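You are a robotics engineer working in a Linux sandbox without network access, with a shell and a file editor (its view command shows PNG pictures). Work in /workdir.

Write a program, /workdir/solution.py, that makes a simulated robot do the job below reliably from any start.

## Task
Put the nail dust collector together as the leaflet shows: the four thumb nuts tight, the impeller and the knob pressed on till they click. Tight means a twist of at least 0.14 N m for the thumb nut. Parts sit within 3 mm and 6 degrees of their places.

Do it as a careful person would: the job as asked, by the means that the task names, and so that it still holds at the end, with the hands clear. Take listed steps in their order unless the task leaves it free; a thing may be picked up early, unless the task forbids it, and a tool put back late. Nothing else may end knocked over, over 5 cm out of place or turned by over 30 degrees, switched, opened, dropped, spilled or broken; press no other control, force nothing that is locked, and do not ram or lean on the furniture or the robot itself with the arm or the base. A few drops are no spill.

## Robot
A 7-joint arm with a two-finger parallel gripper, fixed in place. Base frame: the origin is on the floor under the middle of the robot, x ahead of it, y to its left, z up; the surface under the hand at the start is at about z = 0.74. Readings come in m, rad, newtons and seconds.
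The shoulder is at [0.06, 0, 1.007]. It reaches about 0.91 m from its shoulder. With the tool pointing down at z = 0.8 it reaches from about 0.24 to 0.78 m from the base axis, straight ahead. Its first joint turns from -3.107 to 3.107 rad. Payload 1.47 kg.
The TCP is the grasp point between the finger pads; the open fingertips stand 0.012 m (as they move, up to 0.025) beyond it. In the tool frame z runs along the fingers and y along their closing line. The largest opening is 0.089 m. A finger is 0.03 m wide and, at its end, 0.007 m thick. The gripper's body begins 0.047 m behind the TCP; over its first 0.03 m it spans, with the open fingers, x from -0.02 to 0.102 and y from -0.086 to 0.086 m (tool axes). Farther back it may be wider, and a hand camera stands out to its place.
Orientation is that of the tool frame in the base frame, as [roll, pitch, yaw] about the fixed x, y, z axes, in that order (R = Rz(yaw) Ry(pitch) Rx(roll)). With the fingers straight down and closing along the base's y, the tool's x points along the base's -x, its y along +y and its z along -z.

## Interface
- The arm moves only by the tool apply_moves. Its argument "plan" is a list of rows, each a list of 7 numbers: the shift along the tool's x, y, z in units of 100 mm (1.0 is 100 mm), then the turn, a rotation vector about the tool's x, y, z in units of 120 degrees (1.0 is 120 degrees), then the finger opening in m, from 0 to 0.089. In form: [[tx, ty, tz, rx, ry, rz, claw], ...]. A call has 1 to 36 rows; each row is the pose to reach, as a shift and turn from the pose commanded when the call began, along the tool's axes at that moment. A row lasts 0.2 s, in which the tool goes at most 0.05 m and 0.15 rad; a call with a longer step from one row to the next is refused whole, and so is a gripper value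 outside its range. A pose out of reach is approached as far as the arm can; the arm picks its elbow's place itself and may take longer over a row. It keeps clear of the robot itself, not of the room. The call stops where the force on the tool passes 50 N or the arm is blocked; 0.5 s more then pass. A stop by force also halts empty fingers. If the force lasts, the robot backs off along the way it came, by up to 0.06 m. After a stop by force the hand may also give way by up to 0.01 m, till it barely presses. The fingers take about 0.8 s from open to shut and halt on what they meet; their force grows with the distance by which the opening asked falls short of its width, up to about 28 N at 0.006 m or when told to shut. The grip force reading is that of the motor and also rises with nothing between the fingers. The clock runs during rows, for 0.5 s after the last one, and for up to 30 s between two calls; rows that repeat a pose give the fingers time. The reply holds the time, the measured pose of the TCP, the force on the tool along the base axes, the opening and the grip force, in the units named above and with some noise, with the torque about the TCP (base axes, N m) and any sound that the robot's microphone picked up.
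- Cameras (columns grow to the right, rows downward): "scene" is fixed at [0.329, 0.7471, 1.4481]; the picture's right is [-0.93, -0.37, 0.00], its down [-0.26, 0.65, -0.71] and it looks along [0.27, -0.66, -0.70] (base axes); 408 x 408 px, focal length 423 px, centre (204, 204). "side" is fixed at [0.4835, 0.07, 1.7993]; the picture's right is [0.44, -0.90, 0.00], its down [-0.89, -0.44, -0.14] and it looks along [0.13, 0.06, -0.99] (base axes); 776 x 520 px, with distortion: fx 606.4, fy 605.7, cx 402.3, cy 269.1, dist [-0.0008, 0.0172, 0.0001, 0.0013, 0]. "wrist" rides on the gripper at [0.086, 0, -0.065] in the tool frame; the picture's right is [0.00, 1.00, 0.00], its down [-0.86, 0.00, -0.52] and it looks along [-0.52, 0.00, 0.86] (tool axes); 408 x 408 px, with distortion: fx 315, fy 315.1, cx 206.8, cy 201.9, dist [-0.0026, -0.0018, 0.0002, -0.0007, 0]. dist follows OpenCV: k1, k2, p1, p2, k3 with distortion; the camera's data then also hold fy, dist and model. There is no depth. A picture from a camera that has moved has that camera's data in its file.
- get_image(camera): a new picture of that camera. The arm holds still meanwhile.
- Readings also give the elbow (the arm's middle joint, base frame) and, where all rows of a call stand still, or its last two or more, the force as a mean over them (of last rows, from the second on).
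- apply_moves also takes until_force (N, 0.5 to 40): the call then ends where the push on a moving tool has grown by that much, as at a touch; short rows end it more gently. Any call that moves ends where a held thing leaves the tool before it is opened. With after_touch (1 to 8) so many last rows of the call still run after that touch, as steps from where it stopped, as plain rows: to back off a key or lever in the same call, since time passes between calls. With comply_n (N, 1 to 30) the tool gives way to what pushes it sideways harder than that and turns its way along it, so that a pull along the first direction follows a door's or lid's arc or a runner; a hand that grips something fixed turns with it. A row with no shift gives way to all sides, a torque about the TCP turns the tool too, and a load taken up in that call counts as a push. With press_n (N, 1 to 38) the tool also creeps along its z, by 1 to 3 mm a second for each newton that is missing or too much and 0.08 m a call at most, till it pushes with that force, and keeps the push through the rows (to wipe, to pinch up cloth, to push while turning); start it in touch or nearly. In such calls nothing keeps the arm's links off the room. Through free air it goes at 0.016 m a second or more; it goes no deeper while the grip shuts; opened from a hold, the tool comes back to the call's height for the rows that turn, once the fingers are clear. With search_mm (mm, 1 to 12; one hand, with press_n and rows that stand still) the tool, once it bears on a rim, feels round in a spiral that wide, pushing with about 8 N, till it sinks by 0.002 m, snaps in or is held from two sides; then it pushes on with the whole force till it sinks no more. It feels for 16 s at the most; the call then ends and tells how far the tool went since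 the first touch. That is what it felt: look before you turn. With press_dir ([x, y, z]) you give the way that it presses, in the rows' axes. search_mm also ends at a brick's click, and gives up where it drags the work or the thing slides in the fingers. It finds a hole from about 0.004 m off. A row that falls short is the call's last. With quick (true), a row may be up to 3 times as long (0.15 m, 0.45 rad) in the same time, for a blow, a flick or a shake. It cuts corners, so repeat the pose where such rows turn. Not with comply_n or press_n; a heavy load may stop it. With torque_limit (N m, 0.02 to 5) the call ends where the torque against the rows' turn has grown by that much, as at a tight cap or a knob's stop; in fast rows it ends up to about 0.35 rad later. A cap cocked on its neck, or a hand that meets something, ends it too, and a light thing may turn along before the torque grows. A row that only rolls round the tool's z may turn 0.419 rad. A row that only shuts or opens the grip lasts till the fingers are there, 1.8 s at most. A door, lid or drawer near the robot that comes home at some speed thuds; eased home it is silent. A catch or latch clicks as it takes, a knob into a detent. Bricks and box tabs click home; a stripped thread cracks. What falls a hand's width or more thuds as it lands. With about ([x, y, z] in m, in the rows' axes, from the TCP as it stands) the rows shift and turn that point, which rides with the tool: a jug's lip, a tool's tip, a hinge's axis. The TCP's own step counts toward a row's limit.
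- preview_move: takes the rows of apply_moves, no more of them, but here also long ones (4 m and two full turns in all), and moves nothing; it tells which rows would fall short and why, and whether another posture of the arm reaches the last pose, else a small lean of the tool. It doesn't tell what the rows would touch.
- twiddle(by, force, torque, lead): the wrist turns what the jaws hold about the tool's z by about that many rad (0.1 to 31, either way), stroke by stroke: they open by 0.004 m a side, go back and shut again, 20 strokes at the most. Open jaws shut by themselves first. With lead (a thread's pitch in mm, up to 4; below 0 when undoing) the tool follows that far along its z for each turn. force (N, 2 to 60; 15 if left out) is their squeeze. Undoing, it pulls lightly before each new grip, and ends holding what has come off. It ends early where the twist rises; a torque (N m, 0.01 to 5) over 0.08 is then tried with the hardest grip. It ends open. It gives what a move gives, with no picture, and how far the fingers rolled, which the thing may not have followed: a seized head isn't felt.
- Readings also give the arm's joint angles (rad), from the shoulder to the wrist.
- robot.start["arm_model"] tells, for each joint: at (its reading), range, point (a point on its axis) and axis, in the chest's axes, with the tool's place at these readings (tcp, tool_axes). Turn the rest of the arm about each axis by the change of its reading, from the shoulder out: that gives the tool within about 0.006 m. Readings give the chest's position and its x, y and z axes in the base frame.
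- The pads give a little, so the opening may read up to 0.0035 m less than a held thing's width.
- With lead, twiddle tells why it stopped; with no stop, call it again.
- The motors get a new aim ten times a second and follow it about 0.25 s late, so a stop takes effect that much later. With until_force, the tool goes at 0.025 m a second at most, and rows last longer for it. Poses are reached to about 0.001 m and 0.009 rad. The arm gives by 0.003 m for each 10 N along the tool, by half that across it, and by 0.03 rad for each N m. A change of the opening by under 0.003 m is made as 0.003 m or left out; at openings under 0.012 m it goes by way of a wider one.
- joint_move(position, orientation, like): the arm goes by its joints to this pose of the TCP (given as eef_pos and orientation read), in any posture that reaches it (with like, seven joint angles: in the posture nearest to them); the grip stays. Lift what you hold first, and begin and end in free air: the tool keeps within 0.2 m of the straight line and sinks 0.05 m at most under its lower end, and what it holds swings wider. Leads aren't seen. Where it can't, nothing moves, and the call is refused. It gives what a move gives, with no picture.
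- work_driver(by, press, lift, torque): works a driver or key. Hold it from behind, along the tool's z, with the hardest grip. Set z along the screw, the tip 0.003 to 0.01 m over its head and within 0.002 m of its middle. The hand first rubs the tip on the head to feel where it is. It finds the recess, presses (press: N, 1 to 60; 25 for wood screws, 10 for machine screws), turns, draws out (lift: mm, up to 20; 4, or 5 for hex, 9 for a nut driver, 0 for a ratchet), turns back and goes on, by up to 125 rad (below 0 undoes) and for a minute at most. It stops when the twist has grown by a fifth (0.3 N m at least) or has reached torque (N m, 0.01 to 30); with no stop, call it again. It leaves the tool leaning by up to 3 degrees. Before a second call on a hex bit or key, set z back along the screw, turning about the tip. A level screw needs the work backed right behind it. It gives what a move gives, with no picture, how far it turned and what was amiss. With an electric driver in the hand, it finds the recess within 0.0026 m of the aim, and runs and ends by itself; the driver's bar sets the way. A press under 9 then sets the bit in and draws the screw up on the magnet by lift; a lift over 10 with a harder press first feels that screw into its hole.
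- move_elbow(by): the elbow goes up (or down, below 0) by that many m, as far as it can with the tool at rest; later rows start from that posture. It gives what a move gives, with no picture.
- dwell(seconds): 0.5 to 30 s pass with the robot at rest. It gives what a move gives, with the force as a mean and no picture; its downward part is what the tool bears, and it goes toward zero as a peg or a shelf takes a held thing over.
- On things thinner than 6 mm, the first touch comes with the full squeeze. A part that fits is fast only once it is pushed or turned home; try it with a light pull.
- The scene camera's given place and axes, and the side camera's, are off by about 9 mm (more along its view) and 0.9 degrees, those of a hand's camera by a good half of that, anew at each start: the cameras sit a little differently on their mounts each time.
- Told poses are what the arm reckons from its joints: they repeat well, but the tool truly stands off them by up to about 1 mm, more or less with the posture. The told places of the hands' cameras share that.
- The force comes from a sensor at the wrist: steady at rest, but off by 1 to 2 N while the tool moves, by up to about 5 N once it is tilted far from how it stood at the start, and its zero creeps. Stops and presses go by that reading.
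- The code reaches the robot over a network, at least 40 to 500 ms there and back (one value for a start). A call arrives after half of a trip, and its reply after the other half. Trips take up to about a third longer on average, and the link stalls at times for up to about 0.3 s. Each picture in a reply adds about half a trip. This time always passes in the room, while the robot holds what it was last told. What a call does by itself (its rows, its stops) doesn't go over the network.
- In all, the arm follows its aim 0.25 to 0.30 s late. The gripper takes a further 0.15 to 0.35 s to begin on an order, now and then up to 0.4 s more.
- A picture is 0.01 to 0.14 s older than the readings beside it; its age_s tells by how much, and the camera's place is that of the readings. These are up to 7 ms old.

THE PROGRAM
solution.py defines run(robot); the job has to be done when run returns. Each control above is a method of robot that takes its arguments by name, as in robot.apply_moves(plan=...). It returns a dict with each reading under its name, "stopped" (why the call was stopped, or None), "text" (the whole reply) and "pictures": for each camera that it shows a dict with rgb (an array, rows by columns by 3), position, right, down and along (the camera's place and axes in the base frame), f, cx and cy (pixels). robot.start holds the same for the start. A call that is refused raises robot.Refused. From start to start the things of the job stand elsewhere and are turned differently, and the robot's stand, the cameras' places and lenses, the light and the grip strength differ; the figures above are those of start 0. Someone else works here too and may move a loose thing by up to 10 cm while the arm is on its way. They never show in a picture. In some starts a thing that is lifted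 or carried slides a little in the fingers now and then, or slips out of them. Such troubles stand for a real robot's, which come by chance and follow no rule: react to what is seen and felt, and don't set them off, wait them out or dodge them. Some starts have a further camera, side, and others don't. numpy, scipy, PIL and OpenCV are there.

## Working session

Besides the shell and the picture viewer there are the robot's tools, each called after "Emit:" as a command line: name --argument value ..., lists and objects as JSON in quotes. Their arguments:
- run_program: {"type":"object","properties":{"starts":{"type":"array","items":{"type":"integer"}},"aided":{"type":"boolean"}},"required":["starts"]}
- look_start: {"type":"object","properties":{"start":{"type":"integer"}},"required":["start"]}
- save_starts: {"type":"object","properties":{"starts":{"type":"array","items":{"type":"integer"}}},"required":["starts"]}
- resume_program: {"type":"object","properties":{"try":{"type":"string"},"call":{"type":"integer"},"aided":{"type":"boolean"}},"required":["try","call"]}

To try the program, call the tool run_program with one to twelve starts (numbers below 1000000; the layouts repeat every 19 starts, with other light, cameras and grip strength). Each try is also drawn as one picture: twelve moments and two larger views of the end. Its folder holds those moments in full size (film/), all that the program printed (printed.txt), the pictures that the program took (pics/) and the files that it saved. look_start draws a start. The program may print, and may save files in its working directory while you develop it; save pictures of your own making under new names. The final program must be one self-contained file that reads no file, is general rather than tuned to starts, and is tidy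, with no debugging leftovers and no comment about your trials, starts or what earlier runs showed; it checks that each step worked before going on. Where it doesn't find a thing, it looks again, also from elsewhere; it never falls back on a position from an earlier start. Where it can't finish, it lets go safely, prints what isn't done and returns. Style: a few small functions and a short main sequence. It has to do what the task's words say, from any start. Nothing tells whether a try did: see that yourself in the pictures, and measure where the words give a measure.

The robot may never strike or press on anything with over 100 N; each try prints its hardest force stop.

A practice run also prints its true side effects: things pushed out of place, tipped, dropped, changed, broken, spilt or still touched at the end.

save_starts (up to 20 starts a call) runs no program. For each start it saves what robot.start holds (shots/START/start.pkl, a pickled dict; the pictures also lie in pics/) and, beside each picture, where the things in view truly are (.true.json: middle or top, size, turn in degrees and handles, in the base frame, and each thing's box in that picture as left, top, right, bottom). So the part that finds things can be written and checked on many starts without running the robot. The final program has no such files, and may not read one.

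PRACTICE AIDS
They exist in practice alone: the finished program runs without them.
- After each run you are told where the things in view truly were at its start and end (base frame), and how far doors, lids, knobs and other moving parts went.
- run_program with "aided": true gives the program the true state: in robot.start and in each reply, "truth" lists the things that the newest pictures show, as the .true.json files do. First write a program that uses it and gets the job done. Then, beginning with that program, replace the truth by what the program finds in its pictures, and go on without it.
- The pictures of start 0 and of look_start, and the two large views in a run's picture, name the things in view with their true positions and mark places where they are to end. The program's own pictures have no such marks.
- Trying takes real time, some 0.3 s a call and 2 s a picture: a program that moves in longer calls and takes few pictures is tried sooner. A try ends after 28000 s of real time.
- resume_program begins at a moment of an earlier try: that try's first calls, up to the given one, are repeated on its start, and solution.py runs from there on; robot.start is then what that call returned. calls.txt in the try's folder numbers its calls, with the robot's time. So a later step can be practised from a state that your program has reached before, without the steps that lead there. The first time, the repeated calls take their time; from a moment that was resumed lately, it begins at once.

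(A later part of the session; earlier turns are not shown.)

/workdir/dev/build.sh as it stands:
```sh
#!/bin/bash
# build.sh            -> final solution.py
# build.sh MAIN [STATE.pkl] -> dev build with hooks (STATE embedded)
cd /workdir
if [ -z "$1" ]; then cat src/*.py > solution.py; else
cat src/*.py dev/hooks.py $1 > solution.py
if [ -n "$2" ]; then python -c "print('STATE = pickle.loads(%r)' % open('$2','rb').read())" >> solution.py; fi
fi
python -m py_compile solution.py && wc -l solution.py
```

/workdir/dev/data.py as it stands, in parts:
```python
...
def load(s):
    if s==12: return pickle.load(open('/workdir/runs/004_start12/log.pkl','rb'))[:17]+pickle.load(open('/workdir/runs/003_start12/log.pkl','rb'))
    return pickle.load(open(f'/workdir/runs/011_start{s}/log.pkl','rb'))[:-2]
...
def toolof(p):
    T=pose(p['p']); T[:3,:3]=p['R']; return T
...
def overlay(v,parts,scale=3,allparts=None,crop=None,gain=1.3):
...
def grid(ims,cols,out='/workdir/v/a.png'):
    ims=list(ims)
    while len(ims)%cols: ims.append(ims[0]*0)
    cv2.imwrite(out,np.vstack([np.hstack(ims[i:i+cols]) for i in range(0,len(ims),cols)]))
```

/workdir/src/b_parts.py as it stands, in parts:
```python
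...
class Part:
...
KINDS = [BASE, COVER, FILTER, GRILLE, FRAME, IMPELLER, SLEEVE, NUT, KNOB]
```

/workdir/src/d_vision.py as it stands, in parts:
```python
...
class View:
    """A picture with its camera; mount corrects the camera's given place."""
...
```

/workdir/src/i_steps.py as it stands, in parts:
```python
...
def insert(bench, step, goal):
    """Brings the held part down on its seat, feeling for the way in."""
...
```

```bash
cd /workdir && cat src/h_handle.py src/i_steps.py dev/hooks.py dev/m6.py dev/lg.sh
```

```text
# ---------------------------------------------------------------- handling a part

def pick_up(bench, part, grip, hold):
    """Looks at the part from above, grips it and checks that it is between the fingers."""
    arm, loose = bench.arm, 1 if part.kind.period else 0
    arm.opening = WIDE_OPEN
    bench.travel(bench.above(part.pose @ grip))
    if fit(part, [arm.look()], bench.others(part), (2, 2, 0.3, 0.5 * loose, 0.5 * loose, loose)) < 0.5:
        raise Trouble(f"the {part.kind.name} is not where it was")
    goal, depth = part.pose @ grip, part.kind.height - hold.place[2] * MM
    arm.grip(hold.width * MM + FINGER_ROOM)
    arm.move(raised(goal, depth + 8 * MM))
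    if arm.feel(5, (goal, 3 * MM)) and arm.tool[2, 3] > goal[2, 3] + 1.5 * MM:
        raise Trouble(f"the fingers met something at the {part.kind.name}")
    placed = grip @ nudge(gap(goal, arm.tool) * (1, 0, 1, 0, 1, 0))
    arm.grip(0)
    if abs(arm.width - hold.width * MM) > 3.5 * MM:
        raise Trouble(f"the {part.kind.name} was not gripped")
    bench.held, bench.grip = part, placed


def check_grip(bench, view):
    """Measures how the held part sits in the fingers; a slip is believed only if the picture clearly shows it."""
    arm, kind = bench.arm, bench.held.kind
    turns, found, best = 1 if kind.period else 0, None, 0.35
    for slide, twist in ((0.4, 0.7 * turns), (2.5, 1.5 * turns), (4, 7)):
        part = Part(kind, arm.tool @ inverse(bench.grip))
        share = fit(part, [view], [], (slide, 0.3 + turns * slide / 4, slide, turns * twist / 2, twist, turns * twist), arm.tool)
        if share > best + 0.15:
            found, best = part, share
    if not found:
        raise Trouble(f"the {kind.name} has shifted in the fingers")
    bench.held.pose, bench.grip = found.pose, inverse(found.pose) @ arm.tool


def let_go(bench):
    """Opens the fingers a little and draws them off upwards."""
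    arm, part = bench.arm, bench.held
    part.pose, bench.held = arm.tool @ inverse(bench.grip), None
    arm.grip(arm.width + FINGER_ROOM)
    arm.move(raised(arm.aim, 35 * MM), 6 * MM)


def set_down(bench, spot):
    """Puts the held part on the board."""
    goal = spot @ bench.grip
    bench.travel(raised(goal, 25 * MM))
    bench.arm.feel(4, (raised(goal, -8 * MM), 1.5 * MM))
    let_go(bench)


def empty_hand(bench):
    """Puts a held part on a free spot, and takes the fingers up from whatever they are at."""
    arm, part = bench.arm, bench.held
    arm.follow([arm.aim] * 3)
    if part and arm.width > 2 * MM:
        others, opening = bench.others(), arm.width + FINGER_ROOM
        spots = [where for spot in free_spots(part.kind, bench.board, others, 5) for where in alike(part.kind, spot)]
        set_down(bench, max(spots, key=lambda spot: rate(spot @ bench.grip, opening, others, bench.ceiling())))
    bench.held = None
    if arm.opening == 0 and arm.width > 2 * MM:
        arm.grip(arm.width + FINGER_ROOM)
    arm.follow(line(arm.aim, bench.above(arm.aim), 6 * MM))


def fetch(bench, kind, seat):
    """Takes a part so that it can go on its seat, by way of a free spot if need be; returns its pose there."""
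    for _ in range(4):
        candidates = sorted((part for part in bench.loose if part.kind is kind),
                            key=lambda part: norm(part.middle - seat[:3, 3]))
        if not candidates:
            raise Trouble(f"no {kind.name} was found")
        for part in candidates:
            if plan := plan_grip(part, [seat], bench.others(part), bench.ceiling()):
                grip, hold, part.pose, goal = plan
                pick_up(bench, part, grip, hold)
                return goal
        rearrange(bench, part, seat)
    raise Trouble(f"the {kind.name} could not be taken in a fitting grip")


def rearrange(bench, part, seat):
    """Moves a part to a free spot nearer the robot, turned as far as may be the way that it has to sit."""
    def cost(where):
        return 12 * abs(wrap(heading(where) - heading(seat), part.kind.period or 0.01))

    others = bench.others(part)
    spots = free_spots(part.kind, bench.board, others, 3)
    plan = plan_grip(part, spots, others, bench.ceiling(), cost) if spots else None
    if not plan or tilt(plan[0]) > 42 * DEG:
        return drag(bench, part)
    grip, hold, part.pose, spot = plan
    pick_up(bench, part, grip, hold)
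    set_down(bench, spot)


def drag(bench, part):
    """Slides a part that is too far off to be lifted some way towards the robot."""
    others = bench.others(part)
    plan = plan_grip(part, [], others, bench.ceiling())
    if not plan:
        raise Trouble(f"the {part.kind.name} is out of reach")
    grip, hold, part.pose, _ = plan
    shifts = [pose(-length * pose(yaw=azimuth(part.middle) + turn * DEG)[:3, 0])
              for length in (0.09, 0.05) for turn in (0, -20, 20, -40, 40)]
    shift = max(shifts, key=lambda shift: min(Part(part.kind, shift @ part.pose).clearance(others), 8 * MM))
    pick_up(bench, part, grip, hold)
    bench.arm.feel(8, (shift @ bench.arm.aim, 5 * MM))
    let_go(bench)


# ---------------------------------------------------------------- the steps of the leaflet

THREAD = 6
TWIST = 0.2
PROBES = [(0, 0, 0)] + [(ring * 0.8 * MM * np.cos(angle), ring * 0.8 * MM * np.sin(angle), 0) for ring in (1, 2, 3)
                        for angle in np.linspace(0, 2 * np.pi, 6 * ring, endpoint=False)]


def insert(bench, step, goal):
    """Brings the held part down on its seat, feeling for the way in."""
    arm, carrier, entry = bench.arm, bench.member(step.carrier), step.entry * MM
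    goal = inverse(carrier.pose) @ goal

    def take_aim():
        view = arm.look()
        check_grip(bench, view)
        track(bench, carrier, [view])
        return carrier.pose @ goal @ bench.grip

    bench.travel(bench.above(carrier.pose @ goal @ bench.grip))
    seated = take_aim()
    for count in (7, 19, 37):
        arm.glide(route(arm.aim, (pose((0, 0, arm.aim[2, 3] - seated[2, 3])) @ seated, 3 * MM),
                        (raised(seated, entry + 10 * MM), 10 * MM)))
        seated = take_aim()
        if any(lower(bench, pose(offset) @ seated, entry) for offset in PROBES[:count]):
            return
        arm.move(raised(arm.aim, seated[2, 3] + entry + 10 * MM - arm.aim[2, 3]), 4 * MM)
    raise Trouble(f"the {step.kind.name} does not go on")


def lower(bench, seated, entry):
    """Lowers the held part, slowly where it may be caught; tells whether it came to rest on its seat."""
    arm = bench.arm

    def height():
        return arm.tool[2, 3] - seated[2, 3]

    arm.feel(3, (raised(arm.aim, max(entry + 1.5 * MM - height(), 0)), 2 * MM), (raised(seated, entry + 1.5 * MM), 3 * MM),
             (raised(seated, entry - 4.5 * MM), 0.75 * MM), (raised(seated, min(2 * MM, entry - 4.5 * MM)), 3 * MM),
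             (raised(seated, -4 * MM), 0.75 * MM))
    for force in (5, 8):
        if 1.5 * MM < height() < entry - 2.5 * MM:
            arm.feel(force, (raised(seated, -4 * MM), 1.5 * MM))
    if arm.width < 2 * MM:
        raise Trouble(f"the {bench.held.kind.name} has slipped out")
    return height() < 2.5 * MM


def check_seat(bench, step, part, sunk=0):
    """Makes sure by a picture that the part sits where it belongs."""
    carrier, loose = bench.member(step.carrier), 1 if part.kind.period else 0
    view = bench.arm.look()
    track(bench, carrier, [view])
    share = fit(part, [view], bench.others(part), (0.7, 0.7, 1.5, loose, loose, loose))
    off = gap(raised(step.place(bench), -sunk * MM), part.pose)
    if share < 0.5 or norm(off[:3]) > 2.5 * MM or tilt(part.pose) > 2 * DEG:
        raise Trouble(f"the {part.kind.name} does not sit right")


def put_on(bench, step):
    """Fetches the step's part and puts it on its seat."""
    goal = fetch(bench, step.kind, step.place(bench))
    part, bench.arm.sounds = bench.held, ""
    insert(bench, step, goal)
    let_go(bench)
    check_seat(bench, step, part)
    bench.loose.remove(part)
    bench.built.append(part)


def tighten(bench, step):
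    """Screws the nut down, stroke by stroke, till it has twice stood a firm twist."""
    arm, nut, seat = bench.arm, bench.built[-1], raised(step.place(bench), -THREAD * MM)
    grip, first, last = plan_strokes(seat, bench.others(nut))
    axis, room = seat[:3, 3], NUT.holds[0].width * MM + FINGER_ROOM

    def at(yaw):
        return pose(axis + UP * (yaw - last) * 0.2 * MM, yaw) @ grip

    def sweep(start, end):
        return [at(yaw) for yaw in np.linspace(start, end, int(abs(end - start) / 0.135) + 2)[1:]]

    arm.opening = room
    bench.travel(raised(at(first), 25 * MM))
    if arm.feel(5, (at(first), 3 * MM)):
        raise Trouble("the fingers met something at the thumb nut")
    firm = 0
    for _ in range(int(60 / (first - last)) + 3):
        arm.opening, slack = 0.0, arm.force
        firm = 0 if arm.follow([arm.aim] + sweep(first, last), torque_limit=TWIST) else firm + 1
        axis = axis + (arm.force - slack) * (1, 1, 0) * 0.04 * MM
        if firm == 2 or arm.width < 18 * MM:
            break
        arm.opening = room
        arm.glide([arm.aim] + sweep(first - abs(wrap(heading(arm.aim) - first)), first))
    arm.grip(room)
    arm.move(raised(arm.aim, 35 * MM), 6 * MM)
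    if firm < 2:
        raise Trouble("the thumb nut does not get tight")
    nut.pose = seat
    check_seat(bench, step, nut, THREAD)


def press_home(bench, step):
    """Pushes on the part's top with shut fingers, harder and harder till it clicks."""
    arm, part = bench.arm, bench.built[-1]
    top, others = apply(step.place(bench), UP * part.kind.height), bench.others(part)
    tools = [pose(top, azimuth(top) + yaw * DEG, lean) @ FINGERS_DOWN @ pose((PAD * (lean > 0), 0, -fingertip(0)))
             for lean in LEANS for yaw in (0, 30, -30)]
    tool = max(tools, key=lambda tool: rate(tool, 0, others, bench.ceiling()) - tilt(tool) / (5 * DEG))
    if "snap" not in arm.sounds:
        arm.grip(0)
        bench.travel(raised(tool, 8 * MM))
        if not arm.feel(3, (raised(tool, -4 * MM), MM)):
            raise Trouble(f"the {part.kind.name} was not met")
        for force in (12, 25, 38):
            if "snap" not in arm.sounds:
                arm.bear_down(force)
        for _ in range(6):
            if "snap" not in arm.sounds and arm.force[2] < 46:
                arm.follow([raised(arm.aim, -0.7 * MM)])
        arm.follow(line(arm.aim, raised(arm.aim, 45 * MM), 4 * MM))
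    if "snap" not in arm.sounds:
        raise Trouble(f"the {part.kind.name} does not click")


@dataclass
class Step:
    """A part, the part that carries it, its seat on that and how far above it the two first meet (mm)."""
    kind: Kind
    carrier: Kind
    seat: tuple
    entry: float
    fasten: object = None

    def place(self, bench):
        return bench.member(self.carrier).pose @ pose(np.multiply(self.seat, MM))


STEPS = [*(Step(SLEEVE, BASE, (*at, 20), 48) for at in STUDS),
         Step(FRAME, BASE, (*FAN, 32), 36),
         *(Step(NUT, BASE, (*at, 57 + THREAD), 5, tighten) for at in STUDS),
         Step(IMPELLER, FRAME, (0, 0, 9.5), 9.5, press_home),
         Step(COVER, BASE, (0, 0, 12), 8),
         Step(FILTER, COVER, (*FAN, 64), 28),
         Step(GRILLE, COVER, (*FAN, 84), 8),
         Step(KNOB, COVER, (*SPINDLE, 93), 10, press_home)]


def persist(bench, action, *details):
    """Does something, and again from a fresh look at the board as long as it goes wrong."""
    for attempt in range(6):
        try:
            if attempt and bench.built:
                empty_hand(bench)
                take_stock(bench)
            return action(bench, *details)
        except (Trouble, bench.arm.robot.Refused) as trouble:
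            print(f"Trying again: {trouble}.")
    raise Trouble("it went wrong too often")


# ================================================================ DEV HOOKS
import pickle, time, traceback, os
_print = print
def print(*a, **k):
    _print(*a, **k)
    if 'file' not in k and 'end' not in k: _print('>>', *a, file=SPY.f)
class Spy:
    def __init__(s, r): s.r = r; s.start = r.start; s.Refused = r.Refused; s.n = 0; s.log = []; s.last = r.start; s.truth = None; s.verbose = False; s.f = open('calls.log', 'w')
    def __getattr__(s, name):
        def call(**kw):
            o = getattr(s.r, name)(**kw); s.n += 1
            if name == 'get_image':
                p = dict(o['pictures'][kw['camera']]); p['p'] = np.array(s.last['eef_pos']); p['R'] = Rotation.from_euler('xyz', s.last['orientation']).as_matrix()
                p['o'] = {'gripper_width': s.last['gripper_width']}; p['truth'] = s.truth = o.get('truth'); p['name'] = f"c{s.n}"; s.log.append(p)
                print(s.n, 'PIC', len(s.log) - 1, file=s.f)
            elif name != 'preview_move':
                s.last = o
                extra = [l[:150] for l in o['text'].split('\n') if l.split(':')[0] not in ('t','eef_pos','orientation','wrist_force','torque','gripper_width','grip_force','joint angles','elbow','chest position','chest axes',"joints allow a turn about the tool's z of",'truth')]
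                k = {a: (np.round(b, 3).tolist() if a != 'plan' else len(b)) for a, b in kw.items()}
                line = f"{s.n} {name[:5]} {k} t={o['t']} p={o['eef_pos']} o={o['orientation']} F={o['wrist_force']} T={o['torque']} w={o['gripper_width']} q={o['joint angles']} " + ' / '.join(extra)
                print(line, file=s.f); s.f.flush()
                if s.verbose: print(line)
            return o
        return call
KD = dict(base=BASE,sleeve=SLEEVE,frame=FRAME,nut=NUT,impeller=IMPELLER,cover=COVER,filter=FILTER,grille=GRILLE,knob=KNOB)
def err(spy, part):
    T = [t for t in spy.truth or [] if any(n in t['name'] and k is part.kind for n, k in KD.items())]
    if not T: return ''
    t = min(T, key=lambda t: norm(t['centre'] - part.middle))
    return f"truth{t['centre']} y{t['yaw']} t{t['tilt']}"
_fit = fit
TRACE = [False]
def fit(part, views, others, spread, axes=np.eye(4)):
    p0 = part.pose; m0 = part.middle; s = _fit(part, views, others, spread, axes)
    if TRACE[0] and len(views) == 1:
        d = Rotation.from_matrix(part.pose[:3, :3] @ p0[:3, :3].T).as_rotvec() @ axes[:3, :3]
        print(f"   fit#{len(SPY.log)-1} {part.kind.name[:5]} {s:.2f} d={np.round((part.middle - m0) @ axes[:3,:3] * 1000, 1).tolist()} r={np.round(d / DEG, 1).tolist()} at={np.round(part.middle, 4).tolist()}", err(SPY, part), file=SPY.f)
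        SPY.log[-1].setdefault('fits', []).append((part.kind.name, part.pose))
    return s
def dump(bench, tag):
    pk = lambda L: [(p.kind.name, p.pose) for p in L]
    pickle.dump(dict(loose=pk(bench.loose), built=pk(bench.built), board=bench.board, tones=bench.tones, mount=bench.arm.mount, offset=bench.arm.offset, opening=bench.arm.opening,
                     held=bench.loose.index(bench.held) if bench.held else None, grip=bench.grip), open(f'state_{tag}.pkl', 'wb'))
    print(f'== {tag} call {SPY.n} t={SPY.last["t"]} real={time.time() - T0:.0f}', file=SPY.f); print(f'{tag}@{SPY.n}', end=' ')
def restore(bench, d):
    N = {k.name: k for k in KINDS}; up = lambda L: [Part(N[n], np.array(T)) for n, T in L]
    bench.loose, bench.built, bench.board, bench.tones, bench.arm.mount, bench.arm.opening = up(d['loose']), up(d['built']), d['board'], d['tones'], d['mount'], d['opening']
    a = bench.arm; a.offset = d.get('offset', np.eye(4)); a.tool = a.aim = a.tool @ a.offset
    bench.held = None if d['held'] is None else bench.loose[d['held']]; bench.grip = d['grip']
def begin(robot):
    global SPY, T0
    T0 = time.time(); SPY = Spy(robot)
    if 'eef_pos' not in robot.start: SPY.start = SPY.last = robot.dwell(seconds=.5)
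    return Bench(SPY)
def run(robot):
    bench = begin(robot)
    try: dev_main(bench)
    except Exception: print(traceback.format_exc(limit=-2))
    finally: pickle.dump(SPY.log, open('log.pkl', 'wb')); print('end call', SPY.n, 'real', round(time.time() - T0)); SPY.f.flush()
def job(bench, indices):
    TRACE[0] = True
    for i in indices:
        step = STEPS[i]; persist(bench, put_on, step)
        if step.fasten: dump(bench, f'{i}a'); persist(bench, step.fasten, step)
        dump(bench, i)
    empty_hand(bench)
def dev_main(bench):
    persist(bench, get_ready); dump(bench, 'r')
    job(bench, [0, 1, 2, 3, 4, 9, 10, 11, 12, 13])
#!/bin/bash
# lg.sh RUN FROM TO : compact call log
awk -v a=$2 -v b=$3 '/^[0-9]/{n=$1} n>=a && n<=b' runs/$1/calls.log | sed -E "s/ q=\[[^]]*\]//; s/apply \{'plan': /A/; s/, 'until_force': / uf/; s/mean force.*\]//; s/stopped in row/STOP/; s/; the commanded.*//; s/ T=\[[^]]*\]//; s/, /,/g; s/\}//" | cut -c1-${4:-170}
```

```bash
cd /workdir && dev/build.sh dev/m6.py && ls runs | tail -20 && cat /tmp/q9.py; cat dev/data.py
```

```text
1181 solution.py
010_start12
011_start10
011_start13
011_start17
011_start2
011_start3
011_start6
012_start2
013_start2
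014_start2
015_start2
016_start2
017_start0
017_start10
017_start12
017_start14
017_start2
017_start3
017_start5
017_start9
import sys,time; sys.path.insert(0,'/workdir/dev')
from data import *
N={k.name:k for k in KINDS}
for s,dx,dy in ((2,0,0),(2,.013,.028),(2,.04,.04),(2,.06,.05),(3,0,0),(3,.04,.03),(9,.04,.03),(9,.08,.05)):
    d=pickle.load(open(f'/workdir/runs/017_start{s}/state_r.pkl','rb')); base=Part(BASE,d['built'][0][1])
    loose=[Part(N[n],T) for n,T in d['loose'] if N[n] in (COVER,FILTER,GRILLE,KNOB)]
    built=[base]+[Part(st.kind,base.pose@pose(np.multiply(st.seat,MM))) for st in STEPS[:9]]
    cov=loose[0]; cov.pose=pose((dx,dy,0))@cov.pose; others=built+loose[1:]; o=f'{s} r={norm((cov.middle-SHOULDER)[:2]):.3f} yaw={heading(cov.pose)/DEG:.0f}'
    p=plan_grip(cov,[],others,cov.hull[:,2].max()+.012); print(o,p and (p[1],round(tilt(p[0])/DEG)))
import pickle,sys,numpy as np,cv2,glob
exec(''.join(open(f).read() for f in sorted(glob.glob('/workdir/src/*.py'))),globals())
KD=dict(base=BASE,sleeve=SLEEVE,frame=FRAME,nut=NUT,impeller=IMPELLER,cover=COVER,filter=FILTER,grille=GRILLE,knob=KNOB)
def load(s):
    if s==12: return pickle.load(open('/workdir/runs/004_start12/log.pkl','rb'))[:17]+pickle.load(open('/workdir/runs/003_start12/log.pkl','rb'))
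    return pickle.load(open(f'/workdir/runs/011_start{s}/log.pkl','rb'))[:-2]
def tpart(t):
    for n,k in KD.items():
        if n in t['name']:
            c=t['centre']; return Part(k,pose((c[0],c[1],t['foot_top_z'][0]),t['yaw']*DEG))
def tparts(L):
    T={}
    for p in L:
        for t in p.get('truth') or []: T[(t['name'],tuple(t['centre']))]=t
    return [p for p in map(tpart,T.values()) if p]
def toolof(p):
    T=pose(p['p']); T[:3,:3]=p['R']; return T
def mkview(p,mount=np.eye(4)):
    v=View(p,mount,toolof(p),p['o'].get('gripper_width',.089)); v.rgb=p['rgb']; return v
def overlay(v,parts,scale=3,allparts=None,crop=None,gain=1.3):
    im=cv2.resize(np.clip(v.rgb[...,::-1]*gain*(0.6+0.4*v.clear[...,None]),0,255).astype(np.uint8),None,fx=scale,fy=scale,interpolation=cv2.INTER_CUBIC)
    allp=[]
    for q in parts:
        P=apply(q.pose,q.kind.edges); s=v.sees(P,allparts or parts); uv=(v.project(P[s])+.5)*scale-.5; allp.append(uv)
        for u in uv: cv2.circle(im,(int(round(u[0]*16)),int(round(u[1]*16))),14,(0,255,255) if q.kind is not NUT else (255,0,255),-1,cv2.LINE_AA,4)
    if crop:
        uv=np.vstack(allp); c=(uv.min(0)+uv.max(0))/2 if len(uv) else np.array([200,200])*scale
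        im=cv2.getRectSubPix(im,(crop,crop),(round(c[0])+.5,round(c[1])+.5))
    return np.ascontiguousarray(im[::-1,::-1])
def grid(ims,cols,out='/workdir/v/a.png'):
    ims=list(ims)
    while len(ims)%cols: ims.append(ims[0]*0)
    cv2.imwrite(out,np.vstack([np.hstack(ims[i:i+cols]) for i in range(0,len(ims),cols)]))
```

Emit:
run_program --starts '[2,3,9,5,10,12]' --aided true

```text
start 2: the program ran to its end; ended at 1450 s after 745 calls; force stops 0; side effects: dc knob is still touched; picture: runs/018_start2/film.png
truly, at the start (base frame, m): damper sleeve middle [0.631, 0.374, 0.754], turned 79.0 degrees; damper sleeve middle [0.638, 0.342, 0.754], turned -90.0 degrees; damper sleeve middle [0.642, 0.208, 0.754], turned -87.0 degrees; damper sleeve middle [0.638, 0.252, 0.754], turned -90.0 degrees; fan frame middle [0.614, 0.622, 0.76], turned -48.0 degrees; collector cover middle [0.778, 0.537, 0.799], turned -90.0 degrees; pleated filter middle [0.761, 0.072, 0.758], turned 118.0 degrees; intake grille middle [0.575, 0.057, 0.758], turned -5.0 degrees; thumb nut middle [0.583, 0.387, 0.754], turned -90.0 degrees; thumb nut middle [0.583, 0.342, 0.754], turned -90.0 degrees; thumb nut middle [0.583, 0.297, 0.754], turned -90.0 degrees; thumb nut middle [0.587, 0.159, 0.754], turned 123.0 degrees; impeller middle [0.593, 0.457, 0.761], turned -90.0 degrees; speed knob middle [0.632, 0.162, 0.756], turned -134.0 degrees
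truly, at the end (base frame, m): damper sleeve middle [0.725, 0.362, 0.774], turned 123.0 degrees; damper sleeve middle [0.808, 0.361, 0.774], turned -150.0 degrees; damper sleeve middle [0.807, 0.278, 0.774], turned -29.0 degrees; damper sleeve middle [0.724, 0.279, 0.774], turned -106.0 degrees; fan frame middle [0.767, 0.32, 0.792], turned -90.0 degrees; collector cover middle [0.765, 0.302, 0.811], turned -90.0 degrees; pleated filter middle [0.765, 0.32, 0.834], turned 89.0 degrees; intake grille middle [0.765, 0.321, 0.854], turned -90.0 degrees; thumb nut middle [0.582, 0.387, 0.754], turned -90.0 degrees; thumb nut middle [0.582, 0.342, 0.754], turned -90.0 degrees; thumb nut middle [0.582, 0.297, 0.754], turned -90.0 degrees; thumb nut middle [0.586, 0.159, 0.754], turned 123.0 degrees; impeller middle [0.767, 0.32, 0.802], turned -136.0 degrees; speed knob middle [0.734, 0.23, 0.879], turned -75.0 degrees; collector base middle [0.766, 0.302, 0.782], turned -90.0 degrees; collector work board middle [0.702, 0.302, 0.744], turned -90.0 degrees
r@15 0@30 1@44 2@58 3@72 4@86 9a@100 9@106 10@129 11@143 12@159 Trying again: the knob does not go on.
Trying again: the knob does not go on.
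Trying again: the knob does not go on.
Trying again: the knob does not go on.
Trying again: the knob does not go on.
Trying again: the knob does not go on.
Traceback (most recent call last):
  File "solution.py", line 1175, in job
    step = STEPS[i]; persist(bench, put_on, step)
                     ~~~~~~~^^^^^^^^^^^^^^^^^^^^^
  File "solution.py", line 1110, in persist
    raise Trouble("it went wrong too often")
<run_path>.Trouble: it went wrong too often

end call 745 real 6039

start 3: the program ran to its end; ended at 1782 s after 689 calls; force stops 0; side effects: dc wheel is still touched; picture: runs/018_start3/film.png
truly, at the start (base frame, m): damper sleeve middle [0.588, 0.287, 0.754], turned -90.0 degrees; damper sleeve middle [0.588, 0.242, 0.754], turned -90.0 degrees; damper sleeve middle [0.588, 0.186, 0.754], turned -134.0 degrees; damper sleeve middle [0.574, 0.143, 0.754], turned -155.0 degrees; fan frame middle [0.54, 0.551, 0.76], turned 94.0 degrees; collector cover middle [0.743, 0.523, 0.798], turned 180.0 degrees; pleated filter middle [0.759, -0.059, 0.758], turned -176.0 degrees; intake grille middle [0.561, -0.06, 0.758], turned 78.0 degrees; thumb nut middle [0.533, 0.287, 0.754], turned -90.0 degrees; thumb nut middle [0.533, 0.242, 0.754], turned -90.0 degrees; thumb nut middle [0.554, 0.053, 0.754], turned -67.0 degrees; thumb nut middle [0.611, 0.067, 0.754], turned -4.0 degrees; impeller middle [0.71, 0.367, 0.761], turned -140.0 degrees; speed knob middle [0.751, 0.066, 0.756], turned -144.0 degrees; collector work board middle [0.653, 0.202, 0.744], turned -90.0 degrees
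truly, at the end (base frame, m): damper sleeve middle [0.678, 0.262, 0.774], turned -91.0 degrees; damper sleeve middle [0.762, 0.262, 0.774], turned -30.0 degrees; damper sleeve middle [0.679, 0.179, 0.774], turned -115.0 degrees; damper sleeve middle [0.761, 0.179, 0.774], turned 99.0 degrees; fan frame middle [0.72, 0.222, 0.792], turned 90.0 degrees; collector cover middle [0.745, 0.525, 0.798], turned 180.0 degrees; pleated filter middle [0.76, -0.058, 0.758], turned -176.0 degrees; intake grille middle [0.562, -0.059, 0.758], turned 78.0 degrees; thumb nut middle [0.534, 0.288, 0.754], turned -90.0 degrees; thumb nut middle [0.534, 0.243, 0.754], turned -90.0 degrees; thumb nut middle [0.555, 0.054, 0.754], turned -67.0 degrees; thumb nut middle [0.612, 0.068, 0.754], turned -4.0 degrees; impeller middle [0.728, 0.222, 0.826], turned 139.0 degrees; speed knob middle [0.752, 0.067, 0.756], turned -144.0 degrees; collector base middle [0.72, 0.203, 0.782], turned -90.0 degrees; collector work board middle [0.654, 0.203, 0.744], turned -90.0 degrees
r@21 0@35 1@50 2@67 3@81 4@95 Trying again: the impeller does not go on.
Trying again: the impeller does not sit right.
Trying again: the impeller does not go on.
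Trying again: the impeller does not go on.
Trying again: the impeller does not sit right.
Trying again: the impeller does not go on.
Traceback (most recent call last):
  File "solution.py", line 1175, in job
    step = STEPS[i]; persist(bench, put_on, step)
                     ~~~~~~~^^^^^^^^^^^^^^^^^^^^^
  File "solution.py", line 1110, in persist
    raise Trouble("it went wrong too often")
<run_path>.Trouble: it went wrong too often

end call 689 real 8380

start 9: the program ran to its end; ended at 1870 s after 971 calls; force stops 1, the hardest at 50 N; side effects: dc knob is still touched; picture: runs/018_start9/film.png
truly, at the start (base frame, m): damper sleeve middle [0.588, 0.337, 0.754], turned -90.0 degrees; damper sleeve middle [0.588, 0.292, 0.754], turned -90.0 degrees; damper sleeve middle [0.588, 0.247, 0.754], turned -90.0 degrees; damper sleeve middle [0.555, 0.297, 0.754], turned -3.0 degrees; fan frame middle [0.564, 0.571, 0.76], turned -154.0 degrees; collector cover middle [0.746, 0.49, 0.799], turned 83.0 degrees; pleated filter middle [0.738, 0.017, 0.758], turned -90.0 degrees; intake grille middle [0.557, -0.007, 0.758], turned 0.0 degrees; thumb nut middle [0.533, 0.337, 0.754], turned -90.0 degrees; thumb nut middle [0.552, 0.101, 0.754], turned 8.0 degrees; thumb nut middle [0.533, 0.247, 0.754], turned -90.0 degrees; thumb nut middle [0.663, 0.114, 0.754], turned 13.0 degrees; impeller middle [0.577, 0.414, 0.761], turned -111.0 degrees; speed knob middle [0.748, 0.121, 0.756], turned -165.0 degrees; collector work board middle [0.653, 0.252, 0.744], turned -90.0 degrees; collector base middle [0.718, 0.252, 0.782], turned -90.0 degrees
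truly, at the end (base frame, m): damper sleeve middle [0.755, 0.225, 0.774], turned -87.0 degrees; damper sleeve middle [0.757, 0.307, 0.774], turned -2.0 degrees; damper sleeve middle [0.674, 0.309, 0.774], turned -78.0 degrees; damper sleeve middle [0.672, 0.227, 0.774], turned -20.0 degrees; fan frame middle [0.716, 0.267, 0.792], turned 179.0 degrees; collector cover middle [0.713, 0.248, 0.811], turned -91.0 degrees; pleated filter middle [0.714, 0.267, 0.834], turned -91.0 degrees; intake grille middle [0.714, 0.267, 0.854], turned -91.0 degrees; thumb nut middle [0.532, 0.336, 0.754], turned -90.0 degrees; thumb nut middle [0.551, 0.1, 0.754], turned 8.0 degrees; thumb nut middle [0.532, 0.246, 0.754], turned -90.0 degrees; thumb nut middle [0.662, 0.113, 0.754], turned 12.0 degrees; impeller middle [0.715, 0.267, 0.802], turned -135.0 degrees; speed knob middle [0.683, 0.176, 0.88], turned -76.0 degrees; collector base middle [0.714, 0.249, 0.782], turned -91.0 degrees; collector work board middle [0.652, 0.251, 0.744], turned -90.0 degrees
r@15 0@29 Trying again: the sleeve was not gripped.
1@57 2@71 3@85 4@99 Trying again: the impeller does not go on.
9a@227 9@234 10@273 11@287 12@301 Trying again: the knob does not go on.
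Trying again: the knob does not go on.
Trying again: the knob does not go on.
Trying again: the knob does not go on.
Trying again: the knob does not go on.
Trying again: the knob does not go on.
Traceback (most recent call last):
  File "solution.py", line 1175, in job
    step = STEPS[i]; persist(bench, put_on, step)
                     ~~~~~~~^^^^^^^^^^^^^^^^^^^^^
  File "solution.py", line 1110, in persist
    raise Trouble("it went wrong too often")
<run_path>.Trouble: it went wrong too often

end call 971 real 8821

start 5: the program ran to its end; ended at 1353 s after 561 calls; force stops 0; side effects: dc wheel is still touched; picture: runs/018_start5/film.png
truly, at the start (base frame, m): damper sleeve middle [0.588, 0.287, 0.754], turned -90.0 degrees; damper sleeve middle [0.588, 0.242, 0.754], turned -90.0 degrees; damper sleeve middle [0.588, 0.197, 0.754], turned -90.0 degrees; damper sleeve middle [0.588, 0.152, 0.754], turned -90.0 degrees; fan frame middle [0.549, 0.546, 0.76], turned 89.0 degrees; collector cover middle [0.72, 0.42, 0.799], turned 79.0 degrees; pleated filter middle [0.76, -0.045, 0.758], turned -42.0 degrees; intake grille middle [0.577, -0.058, 0.758], turned -14.0 degrees; thumb nut middle [0.533, 0.287, 0.754], turned -90.0 degrees; thumb nut middle [0.533, 0.242, 0.754], turned -90.0 degrees; thumb nut middle [0.606, 0.07, 0.754], turned 141.0 degrees; thumb nut middle [0.531, 0.176, 0.754], turned -90.0 degrees; impeller middle [0.543, 0.357, 0.761], turned -90.0 degrees; speed knob middle [0.558, 0.087, 0.756], turned -90.0 degrees
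truly, at the end (base frame, m): damper sleeve middle [0.678, 0.262, 0.774], turned -60.0 degrees; damper sleeve middle [0.76, 0.262, 0.774], turned -149.0 degrees; damper sleeve middle [0.677, 0.179, 0.774], turned -90.0 degrees; damper sleeve middle [0.76, 0.18, 0.774], turned 166.0 degrees; fan frame middle [0.72, 0.221, 0.792], turned 90.0 degrees; collector cover middle [0.72, 0.42, 0.799], turned 79.0 degrees; pleated filter middle [0.76, -0.045, 0.758], turned -42.0 degrees; intake grille middle [0.577, -0.058, 0.758], turned -14.0 degrees; thumb nut middle [0.533, 0.287, 0.754], turned -90.0 degrees; thumb nut middle [0.533, 0.242, 0.754], turned -90.0 degrees; thumb nut middle [0.606, 0.07, 0.754], turned 141.0 degrees; thumb nut middle [0.531, 0.176, 0.754], turned -90.0 degrees; impeller middle [0.728, 0.222, 0.825], turned -131.0 degrees; speed knob middle [0.558, 0.087, 0.756], turned -90.0 degrees; collector base middle [0.719, 0.202, 0.782], turned -90.0 degrees; collector work board middle [0.653, 0.202, 0.744], turned -90.0 degrees
r@15 0@34 1@48 2@62 3@76 4@90 Trying again: the impeller does not go on.
Trying again: the arm was stopped: stopped in row 5: the held thing left the tool; the commanded pose is now the measured one.
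Trying again: the impeller does not go on.
Trying again: the impeller does not go on.
Trying again: the impeller does not go on.
Trying again: the impeller does not go on.
Traceback (most recent call last):
  File "solution.py", line 1175, in job
    step = STEPS[i]; persist(bench, put_on, step)
                     ~~~~~~~^^^^^^^^^^^^^^^^^^^^^
  File "solution.py", line 1110, in persist
    raise Trouble("it went wrong too often")
<run_path>.Trouble: it went wrong too often

end call 561 real 5277

start 10: the program ran to its end; ended at 1502 s after 711 calls; force stops 0; side effects: dc wheel is still touched; picture: runs/018_start10/film.png
truly, at the start (base frame, m): damper sleeve middle [0.527, 0.168, 0.754], turned 174.0 degrees; damper sleeve middle [0.525, 0.05, 0.754], turned 10.0 degrees; damper sleeve middle [0.538, 0.097, 0.754], turned -90.0 degrees; damper sleeve middle [0.561, 0.008, 0.754], turned 141.0 degrees; fan frame middle [0.485, 0.458, 0.76], turned 96.0 degrees; collector cover middle [0.658, 0.426, 0.799], turned -171.0 degrees; pleated filter middle [0.688, -0.133, 0.758], turned -90.0 degrees; intake grille middle [0.523, -0.133, 0.758], turned -90.0 degrees; thumb nut middle [0.483, 0.187, 0.754], turned -90.0 degrees; thumb nut middle [0.492, 0.102, 0.754], turned 96.0 degrees; thumb nut middle [0.489, -0.003, 0.754], turned 109.0 degrees; thumb nut middle [0.609, 0.235, 0.754], turned -16.0 degrees; impeller middle [0.493, 0.257, 0.761], turned -90.0 degrees; speed knob middle [0.532, -0.033, 0.756], turned 79.0 degrees
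truly, at the end (base frame, m): damper sleeve middle [0.711, 0.161, 0.774], turned 173.0 degrees; damper sleeve middle [0.629, 0.161, 0.774], turned -61.0 degrees; damper sleeve middle [0.628, 0.078, 0.774], turned -90.0 degrees; damper sleeve middle [0.71, 0.079, 0.774], turned 139.0 degrees; fan frame middle [0.67, 0.121, 0.792], turned 90.0 degrees; collector cover middle [0.659, 0.426, 0.799], turned -172.0 degrees; pleated filter middle [0.689, -0.133, 0.758], turned -90.0 degrees; intake grille middle [0.524, -0.133, 0.758], turned -90.0 degrees; thumb nut middle [0.484, 0.187, 0.754], turned -90.0 degrees; thumb nut middle [0.493, 0.102, 0.754], turned 96.0 degrees; thumb nut middle [0.49, -0.003, 0.754], turned 108.0 degrees; thumb nut middle [0.61, 0.235, 0.754], turned -16.0 degrees; impeller middle [0.678, 0.121, 0.826], turned -29.0 degrees; speed knob middle [0.533, -0.033, 0.756], turned 79.0 degrees; collector base middle [0.669, 0.102, 0.782], turned -90.0 degrees; collector work board middle [0.604, 0.102, 0.744], turned -90.0 degrees
r@15 0@30 1@44 2@62 Trying again: the arm was stopped: stopped in row 18: the held thing left the tool; the commanded pose is now the measured one.
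3@91 4@105 Trying again: the impeller does not go on.
Trying again: the impeller does not go on.
Trying again: the impeller does not go on.
Trying again: the impeller does not go on.
Trying again: the impeller does not go on.
Trying again: the impeller does not go on.
Traceback (most recent call last):
  File "solution.py", line 1175, in job
    step = STEPS[i]; persist(bench, put_on, step)
                     ~~~~~~~^^^^^^^^^^^^^^^^^^^^^
  File "solution.py", line 1110, in persist
    raise Trouble("it went wrong too often")
<run_path>.Trouble: it went wrong too often

end call 711 real 6715

start 12: the program ran to its end; ended at 1421 s after 628 calls; force stops 0; side effects: dc wheel is still touched; picture: runs/018_start12/film.png
truly, at the start (base frame, m): damper sleeve middle [0.496, 0.097, 0.754], turned 144.0 degrees; damper sleeve middle [0.517, 0.188, 0.754], turned -1.0 degrees; damper sleeve middle [0.481, 0.136, 0.754], turned -91.0 degrees; damper sleeve middle [0.488, 0.052, 0.754], turned -90.0 degrees; fan frame middle [0.458, 0.377, 0.76], turned -90.0 degrees; collector cover middle [0.649, 0.348, 0.799], turned -94.0 degrees; pleated filter middle [0.638, -0.133, 0.758], turned -90.0 degrees; intake grille middle [0.478, -0.153, 0.758], turned -97.0 degrees; thumb nut middle [0.433, 0.187, 0.754], turned -90.0 degrees; thumb nut middle [0.433, 0.142, 0.754], turned -90.0 degrees; thumb nut middle [0.528, -0.048, 0.754], turned -40.0 degrees; thumb nut middle [0.445, 0.045, 0.754], turned 174.0 degrees; impeller middle [0.443, 0.257, 0.761], turned -90.0 degrees; speed knob middle [0.581, -0.028, 0.756], turned -20.0 degrees; collector work board middle [0.553, 0.102, 0.744], turned -90.0 degrees; collector base middle [0.618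, 0.102, 0.782], turned -90.0 degrees
truly, at the end (base frame, m): damper sleeve middle [0.578, 0.079, 0.774], turned 145.0 degrees; damper sleeve middle [0.661, 0.162, 0.774], turned 15.0 degrees; damper sleeve middle [0.578, 0.161, 0.774], turned -91.0 degrees; damper sleeve middle [0.661, 0.079, 0.774], turned -90.0 degrees; fan frame middle [0.621, 0.12, 0.792], turned -90.0 degrees; collector cover middle [0.65, 0.348, 0.799], turned -94.0 degrees; pleated filter middle [0.639, -0.133, 0.758], turned -90.0 degrees; intake grille middle [0.479, -0.153, 0.758], turned -97.0 degrees; thumb nut middle [0.434, 0.187, 0.754], turned -90.0 degrees; thumb nut middle [0.434, 0.142, 0.754], turned -90.0 degrees; thumb nut middle [0.529, -0.048, 0.754], turned -40.0 degrees; thumb nut middle [0.446, 0.045, 0.754], turned 174.0 degrees; impeller middle [0.627, 0.121, 0.825], turned -109.0 degrees; speed knob middle [0.582, -0.028, 0.756], turned -20.0 degrees; collector base middle [0.62, 0.102, 0.782], turned -90.0 degrees; collector work board middle [0.554, 0.102, 0.744], turned -90.0 degrees
r@15 0@29 1@43 2@57 3@71 4@85 Trying again: the impeller does not sit right.
Trying again: the impeller does not go on.
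Trying again: the impeller does not go on.
Trying again: the impeller does not go on.
Trying again: the impeller does not go on.
Trying again: the impeller does not go on.
Traceback (most recent call last):
  File "solution.py", line 1175, in job
    step = STEPS[i]; persist(bench, put_on, step)
                     ~~~~~~~^^^^^^^^^^^^^^^^^^^^^
  File "solution.py", line 1110, in persist
    raise Trouble("it went wrong too often")
<run_path>.Trouble: it went wrong too often

end call 628 real 6900
```

```bash
cd /workdir; dev/lg.sh 018_start12 85 104 200
```

```text
85 PIC 26
   fit#26 base 0.88 d=[0.1,-0.2,0.1] r=[0.0,0.0,0.0] at=[0.618,0.1031,0.7813] truth[0.618,0.102,0.782] y-90.0 t0
   fit#26 fan f 0.88 d=[0.3,-0.3,-0.2] r=[-0.0,0.2,-0.1] at=[0.6183,0.1206,0.7915] truth[0.618,0.12,0.792] y-90.0 t0
== 4 call 85 t=228.1 real=507
86 A20 t=234.2 p=[0.4443,0.2581,0.8922] o=[3.14,-0.002,0.524] F=[-0.5,0.8,-0.1] w=0.0883 
87 PIC 27
   fit#27 impel 1.00 d=[0.1,0.2,0.0] r=[0.0,0.0,0.0] at=[0.4432,0.2586,0.7609] truth[0.443,0.257,0.761] y-90.0 t0
88 A1 t=236.4 p=[0.4445,0.258,0.8923] o=[3.14,-0.002,0.524] F=[-0.4,0.4,0.1] w=0.0406 
89 A6 t=238.4 p=[0.4447,0.2573,0.8062] o=[3.14,0.0,0.524] F=[-0.4,0.5,0.3] w=0.0406 
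90 A6 uf5 t=240.5 p=[0.4445,0.2574,0.7893] o=[3.14,0.0,0.522] F=[-0.5,0.6,0.3] w=0.0406 
91 A1 t=242.0 p=[0.4447,0.2577,0.7897] o=[3.14,-0.002,0.524] F=[-0.5,0.7,0.8] w=0.0326 
92 A25 t=247.9 p=[0.6194,0.1187,0.9039] o=[-3.14,0.005,0.267] F=[-0.3,0.6,-0.3] w=0.0326 
93 PIC 28
   fit#28 impel 0.50 d=[0.1,0.1,0.1] r=[-0.0,0.0,-0.0] at=[0.6185,0.12,0.8754] truth[0.617,0.118,0.876] y-105.0 t1
   fit#28 impel 0.83 d=[-3.9,-0.0,2.9] r=[-0.0,0.0,-0.0] at=[0.6146,0.119,0.8727] truth[0.617,0.118,0.876] y-105.0 t1
   fit#28 impel 0.83 d=[-1.4,-0.0,1.1] r=[0.0,2.4,0.0] at=[0.617,0.1197,0.8745] truth[0.617,0.118,0.876] y-105.0 t1
   fit#28 fan f 0.91 d=[-0.1,0.3,0.1] r=[0.0,0.0,0.1] at=[0.6182,0.121,0.7915] truth[0.618,0.12,0.792] y-90.0 t0
94 A8 t=251.1 p=[0.6231,0.1205,0.8526] o=[-3.14,0.005,0.267] F=[-0.3,0.8,-0.2] w=0.0326 
95 PIC 29
   fit#29 impel 0.75 d=[-0.3,0.1,-0.2] r=[-0.0,0.0,-0.0] at=[0.6181,0.1206,0.8216] truth[0.621,0.12,0.825] y-105.0 t0
   fit#29 impel 0.88 d=[-1.7,0.1,0.8] r=[-0.0,0.0,-0.0] at=[0.6167,0.1202,0.8206] truth[0.621,0.12,0.825] y-105.0 t0
   fit#29 impel 0.88 d=[-0.4,0.2,-0.2] r=[-0.0,1.0,-0.0] at=[0.618,0.1205,0.8215] truth[0.621,0.12,0.825] y-105.0 t0
   fit#29 fan f 0.88 d=[-0.1,-0.2,0.1] r=[0.0,0.0,-0.1] at=[0.6182,0.1207,0.7917] truth[0.618,0.12,0.792] y-90.0 t0
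96 A22 uf3 t=255.2 p=[0.6229,0.1203,0.8398] o=[-3.14,0.007,0.267] F=[-1.2,0.4,0.1] w=0.0326 STOP 13: the force on the tool changed by as much as was asked
97 A8 uf5 t=256.8 p=[0.6228,0.1203,0.8396] o=[-3.14,0.007,0.267] F=[-0.9,0.6,0.6] w=0.0326 STOP 4: the force on the tool changed by as much as was asked
98 A8 uf8 t=258.7 p=[0.6232,0.1204,0.8401] o=[-3.138,0.0,0.258] F=[-1.1,0.5,0.3] w=0.0326 STOP 5: the force on the tool changed by as much as was asked
99 A22 uf3 t=261.0 p=[0.6233,0.1214,0.8429] o=[-3.138,0.002,0.267] F=[-0.8,0.2,-0.1] w=0.0326 STOP 7: the force on the tool changed by as much as was asked
100 A20 uf3 t=262.8 p=[0.6235,0.1214,0.8434] o=[-3.138,0.006,0.267] F=[-1.1,0.5,0.1] w=0.0326 STOP 5: the force on the tool changed by as much as was asked
101 A21 uf3 t=264.1 p=[0.6235,0.1214,0.8433] o=[-3.138,0.006,0.267] F=[-0.7,0.3,-0.2] w=0.0326 STOP 2: the force on the tool changed by as much as was asked
102 A19 uf3 t=267.2 p=[0.6226,0.1204,0.8395] o=[-3.136,-0.002,0.267] F=[-0.7,0.5,0.4] w=0.0326 STOP 12: the force on the tool changed by as much as was asked
103 A8 uf5 t=268.8 p=[0.6223,0.1205,0.8391] o=[-3.136,-0.002,0.267] F=[-0.8,0.5,0.2] w=0.0326 STOP 4: the force on the tool changed by as much as was asked
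104 A7 uf8 t=270.6 p=[0.6219,0.1212,0.8387] o=[3.136,0.006,0.267] F=[-1.1,0.5,0.6] w=0.0326 STOP 5: the force on the tool changed by as much as was asked
```

```bash
cd /workdir && dev/lg.sh 018_start2 159 176 200
```

```text
159 PIC 43
   fit#43 cover 0.99 d=[-0.1,-0.4,0.1] r=[0.0,0.0,0.0] at=[0.769,0.3033,0.8111] truth[0.768,0.303,0.811] y-90.0 t0
   fit#43 grill 0.97 d=[-0.2,-0.3,-1.2] r=[0.3,0.6,0.2] at=[0.7681,0.322,0.8541] truth[0.767,0.322,0.854] y-90.0 t0
== 12 call 159 t=378.7 real=974
160 A15 t=384.4 p=[0.6334,0.1623,0.9058] o=[-3.14,-0.175,-0.785] F=[0.5,-0.7,0.0] w=0.0884 
161 PIC 44
   fit#44 knob 0.86 d=[0.4,0.6,-0.0] r=[0.0,0.0,0.0] at=[0.6335,0.1633,0.7559] truth[0.632,0.162,0.756] y-134.0 t0
162 A1 t=386.4 p=[0.6335,0.1624,0.9058] o=[-3.14,-0.175,-0.784] F=[0.5,-0.7,-0.1] w=0.0325 
163 A8 t=388.7 p=[0.6333,0.1623,0.7993] o=[-3.141,-0.175,-0.785] F=[0.2,-0.9,0.5] w=0.0325 
164 A8 uf5 t=391.0 p=[0.6337,0.1623,0.7782] o=[-3.14,-0.175,-0.785] F=[0.3,-0.7,-0.1] w=0.0325 
165 A1 t=392.7 p=[0.6336,0.1623,0.778] o=[-3.14,-0.175,-0.785] F=[0.4,-0.8,0.0] w=0.0237 
166 A23 t=398.0 p=[0.7394,0.2347,0.9057] o=[3.129,-0.185,0.269] F=[0.2,-0.6,-0.1] w=0.0237 
167 PIC 45
   fit#45 knob 0.59 d=[-0.2,0.1,-0.3] r=[-0.0,0.0,0.0] at=[0.7385,0.2346,0.8837] truth[0.739,0.234,0.884] y-74.0 t1
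   fit#45 knob 1.00 d=[3.5,0.0,-3.3] r=[-0.0,0.0,0.0] at=[0.7415,0.2355,0.8873] truth[0.739,0.234,0.884] y-74.0 t1
   fit#45 knob 0.96 d=[3.1,0.1,-3.1] r=[-0.0,5.7,0.0] at=[0.7412,0.2353,0.8871] truth[0.739,0.234,0.884] y-74.0 t1
   fit#45 cover 0.97 d=[-0.4,-0.1,-0.1] r=[-0.0,0.0,0.1] at=[0.7686,0.3032,0.8111] truth[0.768,0.303,0.811] y-90.0 t0
168 A3 t=399.7 p=[0.7364,0.2326,0.8994] o=[3.129,-0.185,0.269] F=[0.0,-0.7,-0.3] w=0.0237 
169 PIC 46
   fit#46 knob 1.00 d=[-0.1,-0.2,-0.0] r=[-0.0,0.0,0.0] at=[0.7384,0.2336,0.881] truth[0.735,0.233,0.878] y-74.0 t1
   fit#46 knob 1.00 d=[-0.0,-0.2,-0.1] r=[-0.0,0.0,0.0] at=[0.7384,0.2336,0.8811] truth[0.735,0.233,0.878] y-74.0 t1
   fit#46 knob 1.00 d=[-0.0,-0.2,-0.1] r=[-0.0,-0.6,0.0] at=[0.7384,0.2336,0.8811] truth[0.735,0.233,0.878] y-74.0 t1
   fit#46 cover 1.00 d=[-0.3,-0.0,-0.1] r=[0.0,-0.0,0.0] at=[0.7683,0.3031,0.8109] truth[0.768,0.303,0.811] y-90.0 t0
170 A23 uf3 t=402.1 p=[0.7358,0.2325,0.8926] o=[3.129,-0.185,0.269] F=[0.8,-0.3,0.3] w=0.0237 STOP 7: the force on the tool changed by as much as was asked
171 A21 uf3 t=404.0 p=[0.7375,0.2324,0.8913] o=[3.128,-0.182,0.269] F=[1.1,-0.4,0.9] w=0.0237 STOP 6: the force on the tool changed by as much as was asked
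172 A21 uf3 t=405.9 p=[0.7366,0.2329,0.8913] o=[3.128,-0.183,0.269] F=[1.7,0.1,0.4] w=0.0237 STOP 6: the force on the tool changed by as much as was asked
173 A22 uf3 t=407.9 p=[0.7359,0.2327,0.892] o=[3.128,-0.189,0.269] F=[1.1,-0.2,0.5] w=0.0237 STOP 7: the force on the tool changed by as much as was asked
174 A21 uf3 t=409.5 p=[0.734,0.2327,0.8926] o=[3.133,-0.182,0.264] F=[0.3,-0.5,1.2] w=0.0237 STOP 5: the force on the tool changed by as much as was asked
175 A22 uf3 t=411.3 p=[0.7366,0.2321,0.8914] o=[3.133,-0.182,0.264] F=[1.2,-0.2,0.5] w=0.0237 STOP 6: the force on the tool changed by as much as was asked
176 A21 uf3 t=413.1 p=[0.7361,0.2319,0.8919] o=[3.122,-0.182,0.274] F=[1.3,-0.4,0.7] w=0.0237 STOP 5: the force on the tool changed by as much as was asked
```

```bash
cd /workdir && cat dev/fits.py; cat > dev/held.py <<'E'
import sys; sys.path.insert(0,'/workdir/dev')
from data import *
N={k.name:k for k in KINDS}
ims=[]
for a in sys.argv[1:]:
    run,i,j=a.split(':'); L=pickle.load(open(f'/workdir/runs/{run}/log.pkl','rb')); d=pickle.load(open(f'/workdir/runs/{run}/state_r.pkl','rb'))
    p=L[int(i)]; v=View(p,d['mount'],toolof(p)@d['offset'],p['o']['gripper_width']); v.rgb=p['rgb']
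    n,T=p['fits'][int(j)]; ims.append(overlay(v,[Part(N[n],T)],4,crop=600))
grid(ims,2)
E
rm -f v/a.png; python dev/held.py 018_start12:28:0 018_start12:28:1 018_start2:45:0 018_start2:45:1
```

```text
import sys; sys.path.insert(0,'/workdir/dev')
from data import *
run=sys.argv[1]; L=pickle.load(open(run+'/log.pkl','rb')); N={k.name:k for k in KINDS}
st=sorted(glob.glob(run+'/state_*.pkl')) or [sys.argv[5]]
M=pickle.load(open(st[0],'rb'))['mount']
sc=float(sys.argv[4]) if len(sys.argv)>4 else 1.8
ims=[]
for i in eval(sys.argv[2]):
    F=L[i].get('fits',[]); F=[f for j,f in enumerate(F) if not any(g[0]==f[0] for g in F[j+1:])]
    im=overlay(mkview(L[i],M),[Part(N[n],T) for n,T in F],sc); cv2.putText(im,f"{i} {L[i]['name']}",(3,im.shape[0]-5),0,.5,(0,255,255)); ims.append(im)
grid(ims,int(sys.argv[3]))
```

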